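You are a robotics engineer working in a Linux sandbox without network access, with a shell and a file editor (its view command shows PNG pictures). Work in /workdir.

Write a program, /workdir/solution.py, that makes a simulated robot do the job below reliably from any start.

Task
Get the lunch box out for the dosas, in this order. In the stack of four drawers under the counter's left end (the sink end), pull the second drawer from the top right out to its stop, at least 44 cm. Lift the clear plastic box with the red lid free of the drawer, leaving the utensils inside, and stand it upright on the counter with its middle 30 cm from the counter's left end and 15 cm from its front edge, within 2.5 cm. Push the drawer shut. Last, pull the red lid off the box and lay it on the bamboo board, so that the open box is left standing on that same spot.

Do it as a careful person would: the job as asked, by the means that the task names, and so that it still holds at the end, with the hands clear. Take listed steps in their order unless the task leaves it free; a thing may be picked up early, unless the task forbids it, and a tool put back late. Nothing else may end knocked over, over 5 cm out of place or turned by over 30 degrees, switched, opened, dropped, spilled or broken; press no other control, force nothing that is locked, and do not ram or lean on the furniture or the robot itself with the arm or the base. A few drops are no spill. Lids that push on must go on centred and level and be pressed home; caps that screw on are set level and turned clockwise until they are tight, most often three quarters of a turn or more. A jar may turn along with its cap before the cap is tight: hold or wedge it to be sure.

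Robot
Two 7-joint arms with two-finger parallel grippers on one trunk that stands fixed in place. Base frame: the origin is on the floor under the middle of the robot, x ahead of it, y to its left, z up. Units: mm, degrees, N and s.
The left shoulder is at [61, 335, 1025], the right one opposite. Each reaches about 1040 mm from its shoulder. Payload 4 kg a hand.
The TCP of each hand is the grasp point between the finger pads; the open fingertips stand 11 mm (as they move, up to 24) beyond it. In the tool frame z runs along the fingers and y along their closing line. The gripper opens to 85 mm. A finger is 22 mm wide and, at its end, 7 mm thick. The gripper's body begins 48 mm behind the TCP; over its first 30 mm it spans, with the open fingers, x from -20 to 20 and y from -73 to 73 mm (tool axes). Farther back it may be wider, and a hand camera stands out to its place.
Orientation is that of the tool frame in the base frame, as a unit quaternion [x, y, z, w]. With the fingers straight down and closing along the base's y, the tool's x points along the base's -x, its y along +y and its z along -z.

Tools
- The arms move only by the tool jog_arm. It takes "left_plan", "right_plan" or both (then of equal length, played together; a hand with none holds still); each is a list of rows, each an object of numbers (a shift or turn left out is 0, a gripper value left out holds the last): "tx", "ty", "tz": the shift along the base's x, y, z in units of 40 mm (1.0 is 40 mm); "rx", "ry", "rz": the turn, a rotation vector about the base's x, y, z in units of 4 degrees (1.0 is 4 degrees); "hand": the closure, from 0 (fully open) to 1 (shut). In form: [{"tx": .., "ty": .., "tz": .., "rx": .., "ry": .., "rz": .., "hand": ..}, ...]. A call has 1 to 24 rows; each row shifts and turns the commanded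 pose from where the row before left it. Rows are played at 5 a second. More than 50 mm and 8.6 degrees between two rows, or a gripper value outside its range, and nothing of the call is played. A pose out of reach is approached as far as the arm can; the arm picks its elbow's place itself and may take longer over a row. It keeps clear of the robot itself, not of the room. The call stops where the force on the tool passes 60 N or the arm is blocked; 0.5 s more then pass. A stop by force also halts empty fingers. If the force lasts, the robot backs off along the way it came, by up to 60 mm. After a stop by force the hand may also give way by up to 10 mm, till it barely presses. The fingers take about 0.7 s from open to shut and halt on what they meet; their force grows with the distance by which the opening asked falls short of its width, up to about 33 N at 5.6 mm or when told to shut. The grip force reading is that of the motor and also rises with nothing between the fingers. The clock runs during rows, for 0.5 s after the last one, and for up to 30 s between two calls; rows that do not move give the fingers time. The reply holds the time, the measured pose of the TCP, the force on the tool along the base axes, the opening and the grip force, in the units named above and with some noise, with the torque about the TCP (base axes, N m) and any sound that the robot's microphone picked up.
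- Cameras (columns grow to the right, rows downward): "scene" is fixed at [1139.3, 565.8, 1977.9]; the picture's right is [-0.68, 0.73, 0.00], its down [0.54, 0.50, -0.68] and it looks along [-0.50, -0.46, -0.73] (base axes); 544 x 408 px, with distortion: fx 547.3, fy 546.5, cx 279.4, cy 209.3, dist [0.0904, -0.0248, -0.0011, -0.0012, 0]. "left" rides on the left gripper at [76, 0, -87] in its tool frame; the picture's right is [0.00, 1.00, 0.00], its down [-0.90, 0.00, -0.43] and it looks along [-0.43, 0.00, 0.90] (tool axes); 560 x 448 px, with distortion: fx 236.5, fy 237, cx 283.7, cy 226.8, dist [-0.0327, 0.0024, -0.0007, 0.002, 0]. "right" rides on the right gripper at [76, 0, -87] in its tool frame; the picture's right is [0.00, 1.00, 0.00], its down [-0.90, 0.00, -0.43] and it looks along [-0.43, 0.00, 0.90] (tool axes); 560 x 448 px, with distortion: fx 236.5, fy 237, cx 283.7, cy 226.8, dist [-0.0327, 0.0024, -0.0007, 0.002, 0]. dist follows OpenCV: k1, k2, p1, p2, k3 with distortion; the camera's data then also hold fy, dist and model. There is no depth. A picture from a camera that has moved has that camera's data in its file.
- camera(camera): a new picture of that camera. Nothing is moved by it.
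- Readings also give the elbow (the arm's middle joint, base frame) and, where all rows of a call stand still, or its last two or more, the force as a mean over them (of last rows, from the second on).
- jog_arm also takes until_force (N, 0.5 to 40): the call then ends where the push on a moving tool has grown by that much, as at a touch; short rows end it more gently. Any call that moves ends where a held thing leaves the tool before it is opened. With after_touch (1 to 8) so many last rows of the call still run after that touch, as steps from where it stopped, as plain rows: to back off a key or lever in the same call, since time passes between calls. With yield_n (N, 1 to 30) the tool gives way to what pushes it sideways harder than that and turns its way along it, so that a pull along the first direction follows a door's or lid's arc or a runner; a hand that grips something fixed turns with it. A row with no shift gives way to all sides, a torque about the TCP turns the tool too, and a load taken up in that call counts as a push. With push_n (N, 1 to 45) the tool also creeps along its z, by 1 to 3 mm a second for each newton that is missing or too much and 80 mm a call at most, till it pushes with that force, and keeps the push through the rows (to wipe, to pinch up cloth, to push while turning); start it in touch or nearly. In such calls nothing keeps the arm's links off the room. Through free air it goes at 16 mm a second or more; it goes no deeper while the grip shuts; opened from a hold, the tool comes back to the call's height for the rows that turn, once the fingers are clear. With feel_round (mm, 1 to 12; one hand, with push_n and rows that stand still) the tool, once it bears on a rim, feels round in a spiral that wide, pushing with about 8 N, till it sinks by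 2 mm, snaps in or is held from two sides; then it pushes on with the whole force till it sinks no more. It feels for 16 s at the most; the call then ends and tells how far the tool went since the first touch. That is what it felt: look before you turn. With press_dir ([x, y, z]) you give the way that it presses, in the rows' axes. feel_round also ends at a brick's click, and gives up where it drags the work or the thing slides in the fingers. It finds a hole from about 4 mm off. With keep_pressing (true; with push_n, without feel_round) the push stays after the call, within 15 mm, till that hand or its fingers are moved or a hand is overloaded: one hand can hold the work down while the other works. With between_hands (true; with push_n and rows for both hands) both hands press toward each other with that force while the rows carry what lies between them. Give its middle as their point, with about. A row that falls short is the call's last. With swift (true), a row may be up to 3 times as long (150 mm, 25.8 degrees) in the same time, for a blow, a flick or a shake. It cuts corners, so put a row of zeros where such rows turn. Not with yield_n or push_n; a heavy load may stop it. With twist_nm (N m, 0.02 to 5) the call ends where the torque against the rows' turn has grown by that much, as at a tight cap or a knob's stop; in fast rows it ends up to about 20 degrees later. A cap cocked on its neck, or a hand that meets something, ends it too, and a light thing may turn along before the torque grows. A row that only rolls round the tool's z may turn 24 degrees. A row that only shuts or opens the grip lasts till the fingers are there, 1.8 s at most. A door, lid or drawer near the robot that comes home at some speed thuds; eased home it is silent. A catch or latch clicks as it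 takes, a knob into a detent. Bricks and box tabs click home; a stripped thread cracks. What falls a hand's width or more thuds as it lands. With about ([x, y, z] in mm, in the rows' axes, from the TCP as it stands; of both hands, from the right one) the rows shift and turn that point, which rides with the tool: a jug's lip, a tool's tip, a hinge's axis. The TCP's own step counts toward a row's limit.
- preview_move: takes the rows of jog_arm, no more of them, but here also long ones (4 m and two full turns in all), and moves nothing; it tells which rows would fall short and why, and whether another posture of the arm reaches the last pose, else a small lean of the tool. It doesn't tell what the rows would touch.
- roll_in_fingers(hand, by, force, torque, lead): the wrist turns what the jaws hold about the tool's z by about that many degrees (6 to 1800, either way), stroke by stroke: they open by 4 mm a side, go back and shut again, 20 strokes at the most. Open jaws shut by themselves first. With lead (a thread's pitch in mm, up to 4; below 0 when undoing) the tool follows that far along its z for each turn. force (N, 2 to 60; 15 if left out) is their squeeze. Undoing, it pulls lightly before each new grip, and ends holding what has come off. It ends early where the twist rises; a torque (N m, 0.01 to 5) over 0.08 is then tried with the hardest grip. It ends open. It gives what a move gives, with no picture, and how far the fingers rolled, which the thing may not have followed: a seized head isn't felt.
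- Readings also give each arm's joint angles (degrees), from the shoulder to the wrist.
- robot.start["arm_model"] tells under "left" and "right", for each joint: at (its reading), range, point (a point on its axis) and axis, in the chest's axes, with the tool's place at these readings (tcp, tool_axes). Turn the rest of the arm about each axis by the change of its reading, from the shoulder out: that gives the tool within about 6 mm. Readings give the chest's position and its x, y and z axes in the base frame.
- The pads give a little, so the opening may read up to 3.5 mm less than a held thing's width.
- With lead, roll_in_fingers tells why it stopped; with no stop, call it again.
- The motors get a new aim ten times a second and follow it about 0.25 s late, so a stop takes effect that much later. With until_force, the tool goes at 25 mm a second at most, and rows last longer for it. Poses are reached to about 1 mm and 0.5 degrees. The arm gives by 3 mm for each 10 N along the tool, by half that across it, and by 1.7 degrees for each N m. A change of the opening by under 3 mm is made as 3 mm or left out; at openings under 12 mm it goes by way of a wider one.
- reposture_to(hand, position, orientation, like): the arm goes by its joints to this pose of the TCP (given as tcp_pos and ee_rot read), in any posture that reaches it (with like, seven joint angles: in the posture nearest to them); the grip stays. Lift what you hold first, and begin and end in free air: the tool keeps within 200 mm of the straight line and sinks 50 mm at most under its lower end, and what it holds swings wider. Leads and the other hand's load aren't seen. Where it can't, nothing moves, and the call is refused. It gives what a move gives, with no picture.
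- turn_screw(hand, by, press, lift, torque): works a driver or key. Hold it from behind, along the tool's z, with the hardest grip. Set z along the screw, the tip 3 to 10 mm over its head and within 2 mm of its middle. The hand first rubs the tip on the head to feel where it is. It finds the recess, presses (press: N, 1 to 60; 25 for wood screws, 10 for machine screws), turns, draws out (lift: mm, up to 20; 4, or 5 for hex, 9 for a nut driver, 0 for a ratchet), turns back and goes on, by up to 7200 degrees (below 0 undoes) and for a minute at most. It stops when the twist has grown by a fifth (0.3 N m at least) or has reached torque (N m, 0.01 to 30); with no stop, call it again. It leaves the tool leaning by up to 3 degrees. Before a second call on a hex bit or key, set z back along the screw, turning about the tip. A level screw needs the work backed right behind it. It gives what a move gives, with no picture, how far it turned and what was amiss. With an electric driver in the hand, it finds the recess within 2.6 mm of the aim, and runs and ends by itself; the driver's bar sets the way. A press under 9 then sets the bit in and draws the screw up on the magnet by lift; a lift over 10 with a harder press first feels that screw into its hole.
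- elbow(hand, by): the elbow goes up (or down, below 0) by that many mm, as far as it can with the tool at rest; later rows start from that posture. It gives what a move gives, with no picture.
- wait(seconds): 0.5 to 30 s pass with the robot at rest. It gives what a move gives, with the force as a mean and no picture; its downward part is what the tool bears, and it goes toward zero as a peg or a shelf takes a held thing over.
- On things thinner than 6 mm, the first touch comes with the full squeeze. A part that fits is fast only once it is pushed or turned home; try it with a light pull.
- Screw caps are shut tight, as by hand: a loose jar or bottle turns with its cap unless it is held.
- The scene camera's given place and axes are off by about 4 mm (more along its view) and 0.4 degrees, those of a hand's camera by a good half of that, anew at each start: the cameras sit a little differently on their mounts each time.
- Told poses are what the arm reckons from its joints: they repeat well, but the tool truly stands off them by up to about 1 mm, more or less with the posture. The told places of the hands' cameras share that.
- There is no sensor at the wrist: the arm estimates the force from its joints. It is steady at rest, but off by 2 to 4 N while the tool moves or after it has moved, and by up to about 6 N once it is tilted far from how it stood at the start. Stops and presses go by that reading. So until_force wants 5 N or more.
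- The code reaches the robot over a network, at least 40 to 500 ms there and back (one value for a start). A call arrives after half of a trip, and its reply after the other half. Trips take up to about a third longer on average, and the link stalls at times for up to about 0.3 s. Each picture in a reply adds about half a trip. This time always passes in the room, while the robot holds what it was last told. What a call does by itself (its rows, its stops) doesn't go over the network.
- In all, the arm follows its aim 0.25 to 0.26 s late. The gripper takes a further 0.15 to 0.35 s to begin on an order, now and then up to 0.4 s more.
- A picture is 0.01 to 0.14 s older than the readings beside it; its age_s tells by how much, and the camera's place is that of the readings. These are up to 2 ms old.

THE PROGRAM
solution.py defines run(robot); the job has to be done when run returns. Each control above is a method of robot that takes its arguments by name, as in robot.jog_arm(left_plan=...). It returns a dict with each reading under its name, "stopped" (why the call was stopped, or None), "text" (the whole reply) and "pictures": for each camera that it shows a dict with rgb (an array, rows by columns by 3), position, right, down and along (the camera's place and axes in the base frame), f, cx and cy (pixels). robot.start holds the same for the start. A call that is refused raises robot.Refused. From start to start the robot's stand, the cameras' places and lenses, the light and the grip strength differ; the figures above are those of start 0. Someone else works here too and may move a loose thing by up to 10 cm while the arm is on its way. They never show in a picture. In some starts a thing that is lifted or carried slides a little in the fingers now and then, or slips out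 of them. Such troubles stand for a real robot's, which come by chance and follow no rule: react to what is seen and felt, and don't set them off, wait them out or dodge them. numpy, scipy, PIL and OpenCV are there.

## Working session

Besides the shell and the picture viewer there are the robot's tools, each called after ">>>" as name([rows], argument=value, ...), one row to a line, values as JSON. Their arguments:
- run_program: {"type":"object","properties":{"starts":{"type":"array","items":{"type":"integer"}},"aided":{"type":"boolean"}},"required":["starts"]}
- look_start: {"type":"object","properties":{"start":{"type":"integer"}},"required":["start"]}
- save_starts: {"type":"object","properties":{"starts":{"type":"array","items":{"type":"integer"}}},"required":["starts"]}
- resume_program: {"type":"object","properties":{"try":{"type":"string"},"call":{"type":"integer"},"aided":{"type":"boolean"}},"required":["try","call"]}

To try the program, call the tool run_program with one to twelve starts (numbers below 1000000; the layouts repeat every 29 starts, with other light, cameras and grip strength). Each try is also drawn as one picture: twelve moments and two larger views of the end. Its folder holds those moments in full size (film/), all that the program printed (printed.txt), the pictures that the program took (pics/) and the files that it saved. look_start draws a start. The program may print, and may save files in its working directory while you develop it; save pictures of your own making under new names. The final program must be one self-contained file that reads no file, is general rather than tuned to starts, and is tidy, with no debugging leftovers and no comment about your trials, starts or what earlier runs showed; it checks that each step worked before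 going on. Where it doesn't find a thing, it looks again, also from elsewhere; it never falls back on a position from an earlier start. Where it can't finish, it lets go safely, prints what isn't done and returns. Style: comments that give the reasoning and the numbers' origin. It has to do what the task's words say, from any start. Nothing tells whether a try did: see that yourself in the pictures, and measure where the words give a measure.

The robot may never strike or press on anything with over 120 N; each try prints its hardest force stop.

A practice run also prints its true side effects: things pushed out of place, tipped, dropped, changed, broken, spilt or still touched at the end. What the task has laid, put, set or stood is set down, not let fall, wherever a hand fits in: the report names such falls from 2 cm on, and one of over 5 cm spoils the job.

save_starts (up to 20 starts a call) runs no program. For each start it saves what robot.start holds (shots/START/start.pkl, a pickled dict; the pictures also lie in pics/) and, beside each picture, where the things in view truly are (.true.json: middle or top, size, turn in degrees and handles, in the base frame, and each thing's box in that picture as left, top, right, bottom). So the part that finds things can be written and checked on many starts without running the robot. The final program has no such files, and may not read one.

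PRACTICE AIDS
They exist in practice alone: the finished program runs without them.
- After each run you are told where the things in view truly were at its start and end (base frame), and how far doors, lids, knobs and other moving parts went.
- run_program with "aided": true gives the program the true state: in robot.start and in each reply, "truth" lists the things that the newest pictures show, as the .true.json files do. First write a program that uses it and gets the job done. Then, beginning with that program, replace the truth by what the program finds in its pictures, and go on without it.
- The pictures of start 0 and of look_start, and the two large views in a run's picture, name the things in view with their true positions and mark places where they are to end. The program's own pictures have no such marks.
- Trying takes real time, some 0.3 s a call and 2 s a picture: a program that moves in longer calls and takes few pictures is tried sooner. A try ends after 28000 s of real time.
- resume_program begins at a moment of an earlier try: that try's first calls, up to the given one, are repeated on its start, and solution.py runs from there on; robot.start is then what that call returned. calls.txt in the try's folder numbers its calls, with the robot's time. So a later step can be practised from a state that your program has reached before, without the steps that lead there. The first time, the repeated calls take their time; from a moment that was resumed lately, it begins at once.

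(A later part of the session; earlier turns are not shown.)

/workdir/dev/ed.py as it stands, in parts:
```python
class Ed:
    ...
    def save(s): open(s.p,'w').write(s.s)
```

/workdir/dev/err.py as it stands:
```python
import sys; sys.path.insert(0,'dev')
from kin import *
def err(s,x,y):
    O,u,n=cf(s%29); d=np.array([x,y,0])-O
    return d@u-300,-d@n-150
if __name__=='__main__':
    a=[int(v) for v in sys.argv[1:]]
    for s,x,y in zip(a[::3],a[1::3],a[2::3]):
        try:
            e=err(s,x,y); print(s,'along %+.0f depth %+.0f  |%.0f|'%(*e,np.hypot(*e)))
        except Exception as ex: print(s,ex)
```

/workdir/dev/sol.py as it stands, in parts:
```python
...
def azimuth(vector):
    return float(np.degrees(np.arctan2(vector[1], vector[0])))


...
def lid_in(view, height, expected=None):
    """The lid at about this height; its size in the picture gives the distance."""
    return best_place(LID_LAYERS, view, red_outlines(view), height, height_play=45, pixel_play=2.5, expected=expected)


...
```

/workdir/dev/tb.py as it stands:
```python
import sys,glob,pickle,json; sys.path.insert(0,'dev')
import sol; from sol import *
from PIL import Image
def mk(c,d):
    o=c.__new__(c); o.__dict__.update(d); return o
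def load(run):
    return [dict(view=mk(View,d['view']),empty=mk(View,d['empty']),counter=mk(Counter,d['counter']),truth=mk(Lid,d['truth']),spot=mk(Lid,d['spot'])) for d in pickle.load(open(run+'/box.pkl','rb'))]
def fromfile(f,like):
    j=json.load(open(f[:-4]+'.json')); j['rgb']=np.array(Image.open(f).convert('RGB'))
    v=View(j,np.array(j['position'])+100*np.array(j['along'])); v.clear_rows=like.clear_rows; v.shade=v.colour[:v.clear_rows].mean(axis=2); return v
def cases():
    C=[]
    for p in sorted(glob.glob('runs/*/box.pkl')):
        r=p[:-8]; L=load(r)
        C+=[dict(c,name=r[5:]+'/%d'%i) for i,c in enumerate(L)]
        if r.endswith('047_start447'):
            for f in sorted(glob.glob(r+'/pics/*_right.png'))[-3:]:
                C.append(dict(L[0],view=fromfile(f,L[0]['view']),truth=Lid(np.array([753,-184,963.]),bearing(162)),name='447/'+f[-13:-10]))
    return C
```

>>> run_program(starts=[524,525,526,527,528,529,530,531,532,533,534,535])

```text
start 524: the program ran to its end; ended at 175 s after 99 calls; force stops 0; side effects: none; picture: runs/048_start524/film.png
truly, at the start (base frame, mm): second left drawer unit drawer middle [864.0, -98.0, 636.0], slid to 0.0 (shut 0.0, open 475.0)
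truly, at the end (base frame, mm): second left drawer unit drawer middle [864.0, -98.0, 636.0], slid to 0.0 (shut 0.0, open 475.0); food box middle [777.0, -59.0, 930.0], turned 171.0 degrees; counter front strip top [280.0, -566.0, 900.0], turned -133.0 degrees; water jug middle [890.0, -258.0, 972.0], turned 67.0 degrees; kitchen scale tare button middle [960.0, -85.0, 919.0], slid to -0.0 (shut 0.0, open 2.0); top left drawer unit drawer middle [864.0, -98.0, 780.0], slid to 0.0 (shut 0.0, open 475.0); lid middle [704.0, -541.0, 936.0], turned 162.0 degrees; bamboo board middle [700.0, -551.0, 909.0], turned -133.0 degrees
truly, parts that move: second left drawer unit drawer slides from 0 (shut) to 475 (open) mm: 0 at the start, 0 to 475 on the way, 0 at the end; kitchen scale tare button slides from 0 (shut) to 2 (open) mm: -0 at the start, -0 to -0 on the way, -0 at the end; top left drawer unit drawer slides from 0 (shut) to 475 (open) mm: 0 at the start, 0 to 0 on the way, 0 at the end; third left drawer unit drawer slides from 0 (shut) to 475 (open) mm: 0 at the start, 0 to 0 on the way, 0 at the end; left pan cupboard door turns from 0 (shut) to 108 (open) degrees: 0 at the start, 0 to 0 on the way, 0 at the end; dial turns from 0 (shut) to 355 (open) degrees: 0 at the start, 0 to 0 on the way, 0 at the end
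Done: the open box stands on its spot, the drawer is shut and the lid lies on the board.

start 525: the program ran to its end; ended at 190 s after 100 calls; force stops 0; side effects: none; picture: runs/048_start525/film.png
truly, at the start (base frame, mm): second left drawer unit drawer middle [873.0, -96.0, 636.0], slid to 0.0 (shut 0.0, open 475.0); counter front strip top [298.0, -576.0, 900.0], turned -131.0 degrees
truly, at the end (base frame, mm): second left drawer unit drawer middle [873.0, -96.0, 636.0], slid to 0.0 (shut 0.0, open 475.0); food box middle [784.0, -61.0, 930.0], turned 171.0 degrees; counter front strip top [298.0, -576.0, 900.0], turned -131.0 degrees; water jug middle [902.0, -255.0, 972.0], turned 69.0 degrees; kitchen scale tare button middle [968.0, -81.0, 919.0], slid to -0.0 (shut 0.0, open 2.0); top left drawer unit drawer middle [873.0, -96.0, 780.0], slid to 0.0 (shut 0.0, open 475.0); lid middle [718.0, -547.0, 936.0], turned 162.0 degrees; bamboo board middle [718.0, -552.0, 909.0], turned -131.0 degrees
truly, parts that move: second left drawer unit drawer slides from 0 (shut) to 475 (open) mm: 0 at the start, 0 to 475 on the way, 0 at the end; kitchen scale tare button slides from 0 (shut) to 2 (open) mm: -0 at the start, -0 to -0 on the way, -0 at the end; top left drawer unit drawer slides from 0 (shut) to 475 (open) mm: 0 at the start, 0 to 0 on the way, 0 at the end; third left drawer unit drawer slides from 0 (shut) to 475 (open) mm: 0 at the start, 0 to 0 on the way, 0 at the end; left pan cupboard door turns from 0 (shut) to 108 (open) degrees: 0 at the start, 0 to 0 on the way, 0 at the end; dial turns from 0 (shut) to 355 (open) degrees: 0 at the start, 0 to 0 on the way, 0 at the end
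Done: the open box stands on its spot, the drawer is shut and the lid lies on the board.

start 526: the program ran to its end; ended at 177 s after 98 calls; force stops 0; side effects: none; picture: runs/048_start526/film.png
truly, at the start (base frame, mm): second left drawer unit drawer middle [838.0, -13.0, 636.0], slid to 0.0 (shut 0.0, open 475.0); counter front strip top [293.0, -526.0, 900.0], turned -128.0 degrees
truly, at the end (base frame, mm): second left drawer unit drawer middle [838.0, -12.0, 636.0], slid to 0.3 (shut 0.0, open 475.0); food box middle [744.0, 13.0, 930.0], turned 177.0 degrees; counter front strip top [293.0, -526.0, 900.0], turned -128.0 degrees; water jug middle [876.0, -170.0, 972.0], turned 72.0 degrees; kitchen scale tare button middle [932.0, 9.0, 919.0], slid to -0.0 (shut 0.0, open 2.0); top left drawer unit drawer middle [838.0, -13.0, 780.0], slid to 0.0 (shut 0.0, open 475.0); lid middle [707.0, -472.0, 936.0], turned 168.0 degrees; bamboo board middle [710.0, -476.0, 909.0], turned -128.0 degrees
truly, parts that move: second left drawer unit drawer slides from 0 (shut) to 475 (open) mm: 0 at the start, 0 to 463.4 on the way, 0.3 at the end; kitchen scale tare button slides from 0 (shut) to 2 (open) mm: -0 at the start, -0 to -0 on the way, -0 at the end; top left drawer unit drawer slides from 0 (shut) to 475 (open) mm: 0 at the start, 0 to 0 on the way, 0 at the end; third left drawer unit drawer slides from 0 (shut) to 475 (open) mm: 0 at the start, 0 to 0 on the way, 0 at the end; left pan cupboard door turns from 0 (shut) to 108 (open) degrees: 0 at the start, 0 to 0 on the way, 0 at the end
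Done: the open box stands on its spot, the drawer is shut and the lid lies on the board.

start 527: the program ran to its end; ended at 188 s after 98 calls; force stops 0; side effects: none; picture: runs/048_start527/film.png
truly, at the start (base frame, mm): second left drawer unit drawer middle [835.0, -97.0, 636.0], slid to 0.0 (shut 0.0, open 475.0)
truly, at the end (base frame, mm): second left drawer unit drawer middle [835.0, -97.0, 636.0], slid to 0.0 (shut 0.0, open 475.0); food box middle [746.0, -65.0, 930.0], turned 172.0 degrees; counter front strip top [259.0, -576.0, 900.0], turned -132.0 degrees; water jug middle [863.0, -256.0, 972.0], turned 68.0 degrees; kitchen scale tare button middle [930.0, -82.0, 919.0], slid to -0.0 (shut 0.0, open 2.0); top left drawer unit drawer middle [835.0, -97.0, 780.0], slid to 0.0 (shut 0.0, open 475.0); lid middle [680.0, -550.0, 936.0], turned 161.0 degrees; bamboo board middle [678.0, -552.0, 909.0], turned -132.0 degrees
truly, parts that move: second left drawer unit drawer slides from 0 (shut) to 475 (open) mm: 0 at the start, 0 to 475 on the way, 0 at the end; kitchen scale tare button slides from 0 (shut) to 2 (open) mm: -0 at the start, -0 to -0 on the way, -0 at the end; top left drawer unit drawer slides from 0 (shut) to 475 (open) mm: 0 at the start, 0 to 0 on the way, 0 at the end; third left drawer unit drawer slides from 0 (shut) to 475 (open) mm: 0 at the start, 0 to 0 on the way, 0 at the end; left pan cupboard door turns from 0 (shut) to 108 (open) degrees: 0 at the start, 0 to 0 on the way, 0 at the end
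Done: the open box stands on its spot, the drawer is shut and the lid lies on the board.

start 528: the program ran to its end; ended at 175 s after 99 calls; force stops 0; side effects: none; picture: runs/048_start528/film.png
truly, at the start (base frame, mm): second left drawer unit drawer middle [876.0, -151.0, 636.0], slid to 0.0 (shut 0.0, open 475.0); counter front strip top [286.0, -611.0, 900.0], turned -133.0 degrees
truly, at the end (base frame, mm): second left drawer unit drawer middle [876.0, -151.0, 636.0], slid to 0.4 (shut 0.0, open 475.0); food box middle [787.0, -113.0, 930.0], turned 167.0 degrees; water jug middle [900.0, -311.0, 972.0], turned 67.0 degrees; kitchen scale tare button middle [972.0, -139.0, 919.0], slid to -0.0 (shut 0.0, open 2.0); top left drawer unit drawer middle [876.0, -151.0, 780.0], slid to 0.0 (shut 0.0, open 475.0); lid middle [707.0, -594.0, 936.0], turned 159.0 degrees; bamboo board middle [706.0, -601.0, 909.0], turned -133.0 degrees
truly, parts that move: second left drawer unit drawer slides from 0 (shut) to 475 (open) mm: 0 at the start, 0 to 475 on the way, 0.4 at the end; kitchen scale tare button slides from 0 (shut) to 2 (open) mm: -0 at the start, -0 to -0 on the way, -0 at the end; top left drawer unit drawer slides from 0 (shut) to 475 (open) mm: 0 at the start, 0 to 0 on the way, 0 at the end; third left drawer unit drawer slides from 0 (shut) to 475 (open) mm: 0 at the start, 0 to 0 on the way, 0 at the end; left pan cupboard door turns from 0 (shut) to 108 (open) degrees: 0 at the start, 0 to 0 on the way, 0 at the end; dial turns from 0 (shut) to 355 (open) degrees: 0 at the start, 0 to 0 on the way, 0 at the end
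Done: the open box stands on its spot, the drawer is shut and the lid lies on the board.

start 529: the program ran to its end; ended at 188 s after 100 calls; force stops 0; side effects: none; picture: runs/048_start529/film.png
truly, at the start (base frame, mm): second left drawer unit drawer middle [839.0, -26.0, 636.0], slid to 0.0 (shut 0.0, open 475.0)
truly, at the end (base frame, mm): second left drawer unit drawer middle [838.0, -26.0, 636.0], slid to 0.2 (shut 0.0, open 475.0); food box middle [746.0, 1.0, 930.0], turned 177.0 degrees; counter front strip top [284.0, -528.0, 900.0], turned -129.0 degrees; water jug middle [874.0, -184.0, 972.0], turned 71.0 degrees; kitchen scale tare button middle [934.0, -7.0, 919.0], slid to -0.0 (shut 0.0, open 2.0); top left drawer unit drawer middle [839.0, -26.0, 780.0], slid to 0.0 (shut 0.0, open 475.0); lid middle [694.0, -484.0, 936.0], turned 167.0 degrees; bamboo board middle [702.0, -487.0, 909.0], turned -129.0 degrees
truly, parts that move: second left drawer unit drawer slides from 0 (shut) to 475 (open) mm: 0 at the start, 0 to 470.2 on the way, 0.2 at the end; kitchen scale tare button slides from 0 (shut) to 2 (open) mm: -0 at the start, -0 to -0 on the way, -0 at the end; top left drawer unit drawer slides from 0 (shut) to 475 (open) mm: 0 at the start, 0 to 0 on the way, 0 at the end; third left drawer unit drawer slides from 0 (shut) to 475 (open) mm: 0 at the start, 0 to 0 on the way, 0 at the end; left pan cupboard door turns from 0 (shut) to 108 (open) degrees: 0 at the start, 0 to 0 on the way, 0 at the end; blender speed dial turns from 0 (shut) to 120 (open) degrees: 0 at the start, 0 to 0 on the way, 0 at the end; dial turns from 0 (shut) to 355 (open) degrees: 0 at the start, 0 to 0 on the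 way, 0 at the end
Done: the open box stands on its spot, the drawer is shut and the lid lies on the board.

start 530: the program ran to its end; ended at 210 s after 102 calls; force stops 0; side effects: none; picture: runs/048_start530/film.png
truly, at the start (base frame, mm): second left drawer unit drawer middle [853.0, -55.0, 636.0], slid to 0.0 (shut 0.0, open 475.0)
truly, at the end (base frame, mm): second left drawer unit drawer middle [853.0, -55.0, 636.0], slid to -0.0 (shut 0.0, open 475.0); food box middle [760.0, -26.0, 930.0], turned 174.0 degrees; water jug middle [890.0, -213.0, 972.0], turned 72.0 degrees; kitchen scale tare button middle [948.0, -35.0, 919.0], slid to -0.0 (shut 0.0, open 2.0); top left drawer unit drawer middle [853.0, -55.0, 780.0], slid to 0.0 (shut 0.0, open 475.0); lid middle [722.0, -515.0, 936.0], turned 165.0 degrees; bamboo board middle [722.0, -518.0, 909.0], turned -128.0 degrees
truly, parts that move: second left drawer unit drawer slides from 0 (shut) to 475 (open) mm: 0 at the start, 0 to 475 on the way, -0 at the end; kitchen scale tare button slides from 0 (shut) to 2 (open) mm: -0 at the start, -0 to -0 on the way, -0 at the end; top left drawer unit drawer slides from 0 (shut) to 475 (open) mm: 0 at the start, 0 to 0 on the way, 0 at the end; third left drawer unit drawer slides from 0 (shut) to 475 (open) mm: 0 at the start, 0 to 0 on the way, 0 at the end; left pan cupboard door turns from 0 (shut) to 108 (open) degrees: 0 at the start, 0 to 0 on the way, 0 at the end; blender speed dial turns from 0 (shut) to 120 (open) degrees: 0 at the start, 0 to 0 on the way, 0 at the end; dial turns from 0 (shut) to 355 (open) degrees: 0 at the start, 0 to 0 on the way, 0 at the end
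Done: the open box stands on its spot, the drawer is shut and the lid lies on the board.

start 531: the program ran to its end; ended at 198 s after 98 calls; force stops 0; side effects: none; picture: runs/048_start531/film.png
truly, at the start (base frame, mm): second left drawer unit drawer middle [848.0, -259.0, 636.0], slid to 0.0 (shut 0.0, open 475.0); counter front strip top [206.0, -643.0, 900.0], turned -140.0 degrees; bamboo board middle [624.0, -685.0, 909.0], turned -140.0 degrees; water jug middle [852.0, -421.0, 972.0], turned 60.0 degrees
truly, at the end (base frame, mm): second left drawer unit drawer middle [848.0, -259.0, 636.0], slid to 0.1 (shut 0.0, open 475.0); food box middle [764.0, -207.0, 930.0], turned 160.0 degrees; water jug middle [852.0, -421.0, 972.0], turned 60.0 degrees; kitchen scale tare button middle [945.0, -258.0, 919.0], slid to -0.0 (shut 0.0, open 2.0); top left drawer unit drawer middle [848.0, -259.0, 780.0], slid to 0.0 (shut 0.0, open 475.0); lid middle [627.0, -674.0, 936.0], turned 149.0 degrees; bamboo board middle [624.0, -685.0, 909.0], turned -140.0 degrees
truly, parts that move: second left drawer unit drawer slides from 0 (shut) to 475 (open) mm: 0 at the start, 0 to 475 on the way, 0.1 at the end; kitchen scale tare button slides from 0 (shut) to 2 (open) mm: -0 at the start, -0 to -0 on the way, -0 at the end; top left drawer unit drawer slides from 0 (shut) to 475 (open) mm: 0 at the start, 0 to 0 on the way, 0 at the end; third left drawer unit drawer slides from 0 (shut) to 475 (open) mm: 0 at the start, 0 to 0 on the way, 0 at the end; left pan cupboard door turns from 0 (shut) to 108 (open) degrees: 0 at the start, 0 to 0 on the way, 0 at the end; dial turns from 0 (shut) to 355 (open) degrees: 0 at the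 start, 0 to 0 on the way, 0 at the end
Done: the open box stands on its spot, the drawer is shut and the lid lies on the board.

start 532: the program ran to its end; ended at 179 s after 99 calls; force stops 0; side effects: none; picture: runs/048_start532/film.png
truly, at the start (base frame, mm): second left drawer unit drawer middle [896.0, -111.0, 636.0], slid to 0.0 (shut 0.0, open 475.0); counter front strip top [303.0, -567.0, 900.0], turned -134.0 degrees
truly, at the end (base frame, mm): second left drawer unit drawer middle [896.0, -111.0, 636.0], slid to 0.0 (shut 0.0, open 475.0); food box middle [804.0, -76.0, 930.0], turned 169.0 degrees; water jug middle [919.0, -271.0, 972.0], turned 66.0 degrees; kitchen scale tare button middle [992.0, -99.0, 919.0], slid to -0.0 (shut 0.0, open 2.0); top left drawer unit drawer middle [896.0, -111.0, 780.0], slid to 0.0 (shut 0.0, open 475.0); lid middle [722.0, -555.0, 936.0], turned 161.0 degrees; bamboo board middle [722.0, -560.0, 909.0], turned -134.0 degrees
truly, parts that move: second left drawer unit drawer slides from 0 (shut) to 475 (open) mm: 0 at the start, 0 to 475 on the way, 0 at the end; kitchen scale tare button slides from 0 (shut) to 2 (open) mm: -0 at the start, -0 to -0 on the way, -0 at the end; top left drawer unit drawer slides from 0 (shut) to 475 (open) mm: 0 at the start, 0 to 0 on the way, 0 at the end; third left drawer unit drawer slides from 0 (shut) to 475 (open) mm: 0 at the start, 0 to 0 on the way, 0 at the end; left pan cupboard door turns from 0 (shut) to 108 (open) degrees: 0 at the start, 0 to 0 on the way, 0 at the end; blender speed dial turns from 0 (shut) to 120 (open) degrees: 0 at the start, 0 to 0 on the way, 0 at the end; dial turns from 0 (shut) to 355 (open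) degrees: 0 at the start, 0 to 0 on the way, 0 at the end
Done: the open box stands on its spot, the drawer is shut and the lid lies on the board.

start 533: the program ran to its end; ended at 200 s after 98 calls; force stops 0; side effects: none; picture: runs/048_start533/film.png
truly, at the start (base frame, mm): second left drawer unit drawer middle [826.0, -100.0, 636.0], slid to 0.0 (shut 0.0, open 475.0); counter front strip top [255.0, -584.0, 900.0], turned -131.0 degrees
truly, at the end (base frame, mm): second left drawer unit drawer middle [826.0, -100.0, 636.0], slid to -0.0 (shut 0.0, open 475.0); food box middle [736.0, -69.0, 930.0], turned 172.0 degrees; counter front strip top [255.0, -584.0, 900.0], turned -131.0 degrees; water jug middle [857.0, -259.0, 972.0], turned 69.0 degrees; kitchen scale tare button middle [922.0, -84.0, 919.0], slid to -0.0 (shut 0.0, open 2.0); top left drawer unit drawer middle [826.0, -100.0, 780.0], slid to 0.0 (shut 0.0, open 475.0); lid middle [676.0, -552.0, 936.0], turned 160.0 degrees; bamboo board middle [674.0, -557.0, 909.0], turned -131.0 degrees
truly, parts that move: second left drawer unit drawer slides from 0 (shut) to 475 (open) mm: 0 at the start, 0 to 464.3 on the way, -0 at the end; kitchen scale tare button slides from 0 (shut) to 2 (open) mm: -0 at the start, -0 to -0 on the way, -0 at the end; top left drawer unit drawer slides from 0 (shut) to 475 (open) mm: 0 at the start, 0 to 0 on the way, 0 at the end; third left drawer unit drawer slides from 0 (shut) to 475 (open) mm: 0 at the start, 0 to 0 on the way, 0 at the end; left pan cupboard door turns from 0 (shut) to 108 (open) degrees: 0 at the start, 0 to 0 on the way, 0 at the end
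Done: the open box stands on its spot, the drawer is shut and the lid lies on the board.

start 534: the program ran to its end; ended at 182 s after 98 calls; force stops 0; side effects: none; picture: runs/048_start534/film.png
truly, at the start (base frame, mm): second left drawer unit drawer middle [838.0, -236.0, 636.0], slid to 0.0 (shut 0.0, open 475.0); counter front strip top [202.0, -630.0, 900.0], turned -140.0 degrees
truly, at the end (base frame, mm): second left drawer unit drawer middle [838.0, -236.0, 636.0], slid to -0.0 (shut 0.0, open 475.0); food box middle [753.0, -189.0, 930.0], turned 162.0 degrees; counter front strip top [202.0, -630.0, 900.0], turned -140.0 degrees; water jug middle [845.0, -398.0, 972.0], turned 60.0 degrees; kitchen scale tare button middle [935.0, -234.0, 919.0], slid to -0.0 (shut 0.0, open 2.0); top left drawer unit drawer middle [838.0, -236.0, 780.0], slid to 0.0 (shut 0.0, open 475.0); lid middle [620.0, -654.0, 936.0], turned 150.0 degrees; bamboo board middle [620.0, -665.0, 909.0], turned -140.0 degrees
truly, parts that move: second left drawer unit drawer slides from 0 (shut) to 475 (open) mm: 0 at the start, 0 to 475 on the way, -0 at the end; kitchen scale tare button slides from 0 (shut) to 2 (open) mm: -0 at the start, -0 to -0 on the way, -0 at the end; top left drawer unit drawer slides from 0 (shut) to 475 (open) mm: 0 at the start, 0 to 0 on the way, 0 at the end; third left drawer unit drawer slides from 0 (shut) to 475 (open) mm: 0 at the start, 0 to 0 on the way, 0 at the end; left pan cupboard door turns from 0 (shut) to 108 (open) degrees: 0 at the start, 0 to 0 on the way, 0 at the end
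Done: the open box stands on its spot, the drawer is shut and the lid lies on the board.

start 535: the program ran to its end; ended at 189 s after 99 calls; force stops 0; side effects: none; picture: runs/048_start535/film.png
truly, at the start (base frame, mm): second left drawer unit drawer middle [881.0, -91.0, 636.0], slid to 0.0 (shut 0.0, open 475.0); counter front strip top [306.0, -571.0, 900.0], turned -131.0 degrees
truly, at the end (base frame, mm): second left drawer unit drawer middle [881.0, -91.0, 636.0], slid to 0.0 (shut 0.0, open 475.0); food box middle [791.0, -56.0, 930.0], turned 171.0 degrees; counter front strip top [306.0, -571.0, 900.0], turned -131.0 degrees; water jug middle [910.0, -250.0, 972.0], turned 69.0 degrees; kitchen scale tare button middle [976.0, -76.0, 919.0], slid to -0.0 (shut 0.0, open 2.0); top left drawer unit drawer middle [881.0, -91.0, 780.0], slid to 0.0 (shut 0.0, open 475.0); lid middle [726.0, -540.0, 936.0], turned 162.0 degrees; bamboo board middle [725.0, -546.0, 909.0], turned -131.0 degrees
truly, parts that move: second left drawer unit drawer slides from 0 (shut) to 475 (open) mm: 0 at the start, 0 to 475 on the way, 0 at the end; kitchen scale tare button slides from 0 (shut) to 2 (open) mm: -0 at the start, -0 to -0 on the way, -0 at the end; top left drawer unit drawer slides from 0 (shut) to 475 (open) mm: 0 at the start, 0 to 0 on the way, 0 at the end; third left drawer unit drawer slides from 0 (shut) to 475 (open) mm: 0 at the start, 0 to 0 on the way, 0 at the end; left pan cupboard door turns from 0 (shut) to 108 (open) degrees: 0 at the start, 0 to 0 on the way, 0 at the end
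Done: the open box stands on its spot, the drawer is shut and the lid lies on the board.
```

```bash
cd /workdir; python3 dev/err.py 524 777 -59 525 784 -61 526 744 13 527 746 -65 528 787 -113 529 746 1 530 760 -26 531 764 -207 532 804 -76 533 736 -69 534 753 -189 535 791 -56 | awk '{printf "%s %s  ", $1,$6}'; echo; cmp solution.py dev/sol_v6.py && echo final-in-place; python3 -c "
from PIL import Image
Image.open('runs/048_start526/film.png').resize((1024,800)).save('/tmp/m.png')"
```

```text
524 |1|  525 |3|  526 |9|  527 |7|  528 |4|  529 |9|  530 |6|  531 |2|  532 |9|  533 |7|  534 |5|  535 |4|  
final-in-place
```

View /tmp/m.png

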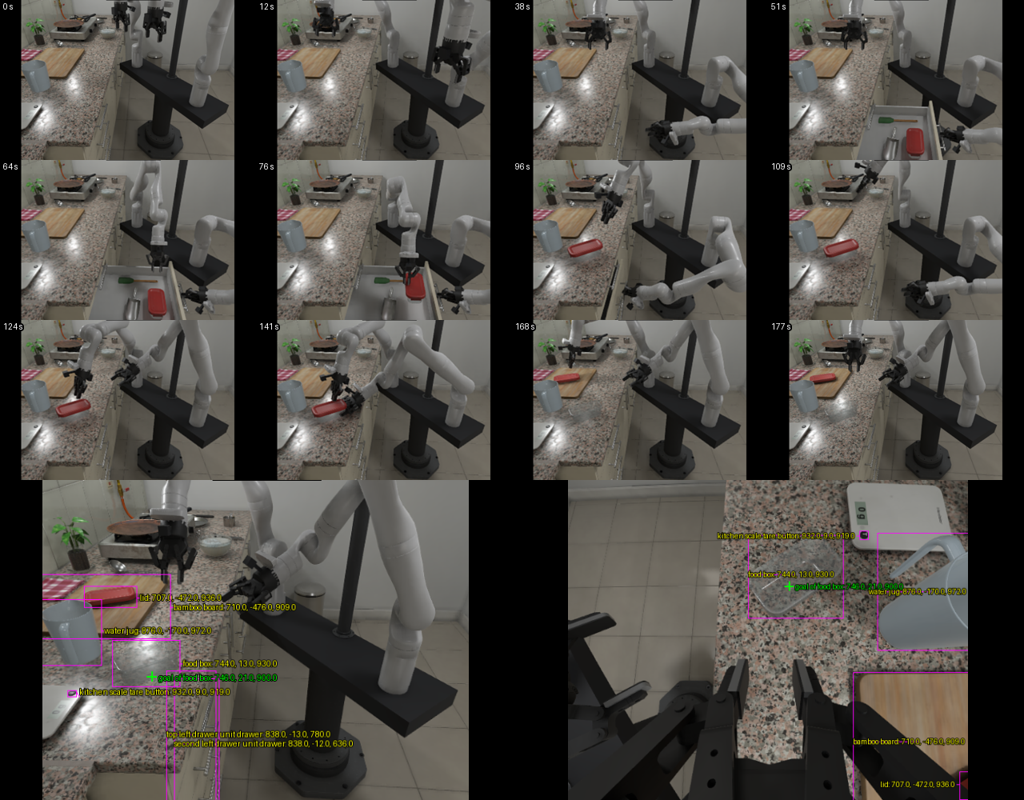

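>>> run_program(starts=[514,515,520])

```text
start 514: the program ran to its end; ended at 182 s after 98 calls; force stops 0; side effects: none; picture: runs/049_start514/film.png
truly, at the start (base frame, mm): second left drawer unit drawer middle [837.0, -158.0, 636.0], slid to 0.0 (shut 0.0, open 475.0); counter front strip top [231.0, -598.0, 900.0], turned -135.0 degrees
truly, at the end (base frame, mm): second left drawer unit drawer middle [837.0, -158.0, 636.0], slid to 0.0 (shut 0.0, open 475.0); food box middle [751.0, -126.0, 930.0], turned 168.0 degrees; counter front strip top [231.0, -598.0, 900.0], turned -135.0 degrees; water jug middle [855.0, -319.0, 972.0], turned 65.0 degrees; kitchen scale tare button middle [934.0, -149.0, 919.0], slid to -0.0 (shut 0.0, open 2.0); top left drawer unit drawer middle [837.0, -158.0, 780.0], slid to 0.0 (shut 0.0, open 475.0); lid middle [642.0, -604.0, 936.0], turned 155.0 degrees; bamboo board middle [651.0, -602.0, 909.0], turned -135.0 degrees
truly, parts that move: second left drawer unit drawer slides from 0 (shut) to 475 (open) mm: 0 at the start, 0 to 475 on the way, 0 at the end; kitchen scale tare button slides from 0 (shut) to 2 (open) mm: -0 at the start, -0 to -0 on the way, -0 at the end; top left drawer unit drawer slides from 0 (shut) to 475 (open) mm: 0 at the start, 0 to 0 on the way, 0 at the end; third left drawer unit drawer slides from 0 (shut) to 475 (open) mm: 0 at the start, 0 to 0 on the way, 0 at the end; left pan cupboard door turns from 0 (shut) to 108 (open) degrees: 0 at the start, 0 to 0 on the way, 0 at the end; dial turns from 0 (shut) to 355 (open) degrees: 0 at the start, 0 to 0 on the way, 0 at the end
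Done: the open box stands on its spot, the drawer is shut and the lid lies on the board.

start 515: the program ran to its end; ended at 193 s after 99 calls; force stops 0; side effects: none; picture: runs/049_start515/film.png
truly, at the start (base frame, mm): second left drawer unit drawer middle [908.0, -177.0, 636.0], slid to 0.0 (shut 0.0, open 475.0); counter front strip top [286.0, -594.0, 900.0], turned -138.0 degrees
truly, at the end (base frame, mm): second left drawer unit drawer middle [908.0, -177.0, 636.0], slid to 0.0 (shut 0.0, open 475.0); food box middle [824.0, -133.0, 930.0], turned 165.0 degrees; counter front strip top [286.0, -594.0, 900.0], turned -138.0 degrees; water jug middle [920.0, -339.0, 972.0], turned 62.0 degrees; kitchen scale tare button middle [1005.0, -172.0, 919.0], slid to -0.0 (shut 0.0, open 2.0); top left drawer unit drawer middle [908.0, -177.0, 780.0], slid to 0.0 (shut 0.0, open 475.0); lid middle [708.0, -606.0, 936.0], turned 157.0 degrees; bamboo board middle [706.0, -614.0, 909.0], turned -138.0 degrees
truly, parts that move: second left drawer unit drawer slides from 0 (shut) to 475 (open) mm: 0 at the start, 0 to 475 on the way, 0 at the end; kitchen scale tare button slides from 0 (shut) to 2 (open) mm: -0 at the start, -0 to -0 on the way, -0 at the end; top left drawer unit drawer slides from 0 (shut) to 475 (open) mm: 0 at the start, 0 to 0 on the way, 0 at the end; third left drawer unit drawer slides from 0 (shut) to 475 (open) mm: 0 at the start, 0 to 0 on the way, 0 at the end; left pan cupboard door turns from 0 (shut) to 108 (open) degrees: 0 at the start, 0 to 0 on the way, 0 at the end
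Done: the open box stands on its spot, the drawer is shut and the lid lies on the board.

start 520: the program ran to its end; ended at 206 s after 112 calls; force stops 0; side effects: none; picture: runs/049_start520/film.png
truly, at the start (base frame, mm): second left drawer unit drawer middle [855.0, -143.0, 636.0], slid to 0.0 (shut 0.0, open 475.0)
truly, at the end (base frame, mm): second left drawer unit drawer middle [855.0, -143.0, 636.0], slid to 0.0 (shut 0.0, open 475.0); food box middle [766.0, -114.0, 930.0], turned 167.0 degrees; water jug middle [891.0, -301.0, 972.0], turned 71.0 degrees; kitchen scale tare button middle [950.0, -123.0, 919.0], slid to -0.0 (shut 0.0, open 2.0); top left drawer unit drawer middle [855.0, -143.0, 780.0], slid to 0.0 (shut 0.0, open 475.0); lid middle [723.0, -599.0, 936.0], turned 158.0 degrees; bamboo board middle [719.0, -604.0, 909.0], turned -129.0 degrees
truly, parts that move: second left drawer unit drawer slides from 0 (shut) to 475 (open) mm: 0 at the start, 0 to 475 on the way, 0 at the end; kitchen scale tare button slides from 0 (shut) to 2 (open) mm: -0 at the start, -0 to -0 on the way, -0 at the end; top left drawer unit drawer slides from 0 (shut) to 475 (open) mm: 0 at the start, 0 to 0 on the way, 0 at the end; third left drawer unit drawer slides from 0 (shut) to 475 (open) mm: 0 at the start, 0 to 0 on the way, 0 at the end; left pan cupboard door turns from 0 (shut) to 108 (open) degrees: 0 at the start, 0 to 0 on the way, 0 at the end; blender speed dial turns from 0 (shut) to 120 (open) degrees: 0 at the start, 0 to 0 on the way, 0 at the end
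Done: the open box stands on its spot, the drawer is shut and the lid lies on the board.
```

```bash
cd /workdir; python3 dev/err.py 514 751 -126 515 824 -133 520 766 -114; for r in 049_start520 049_start514; do grep camera runs/$r/calls.txt | awk '{printf "%s ", $1}'; echo; done
```

```text
514 along +9 depth +9  |13|
515 along +2 depth +3  |4|
520 along +4 depth +5  |6|
5 7 9 12 15 17 30 32 34 48 50 62 68 70 73 79 81 100 107 110 112 
5 7 9 12 15 17 30 32 34 48 54 56 59 65 67 86 93 96 98 
```

```bash
cd /workdir; python3 - <<'E'
import sys; sys.path.insert(0,'dev')
from tb import *
from err import err
like=load('runs/047_start447')[0]['view']
for f in sorted(glob.glob('runs/049_start520/pics/*_right.png'))[8:11]:
    l=lid_in(fromfile(f,like),963); print(f[-13:], l and (np.round(err(520,*l.middle[:2])), round(azimuth(l.heading))))
E
```

```text
061_right.png (array([13.,  4.]), -11)
063_right.png (array([15.,  3.]), -10)
077_right.png (array([4., 1.]), -13)
```

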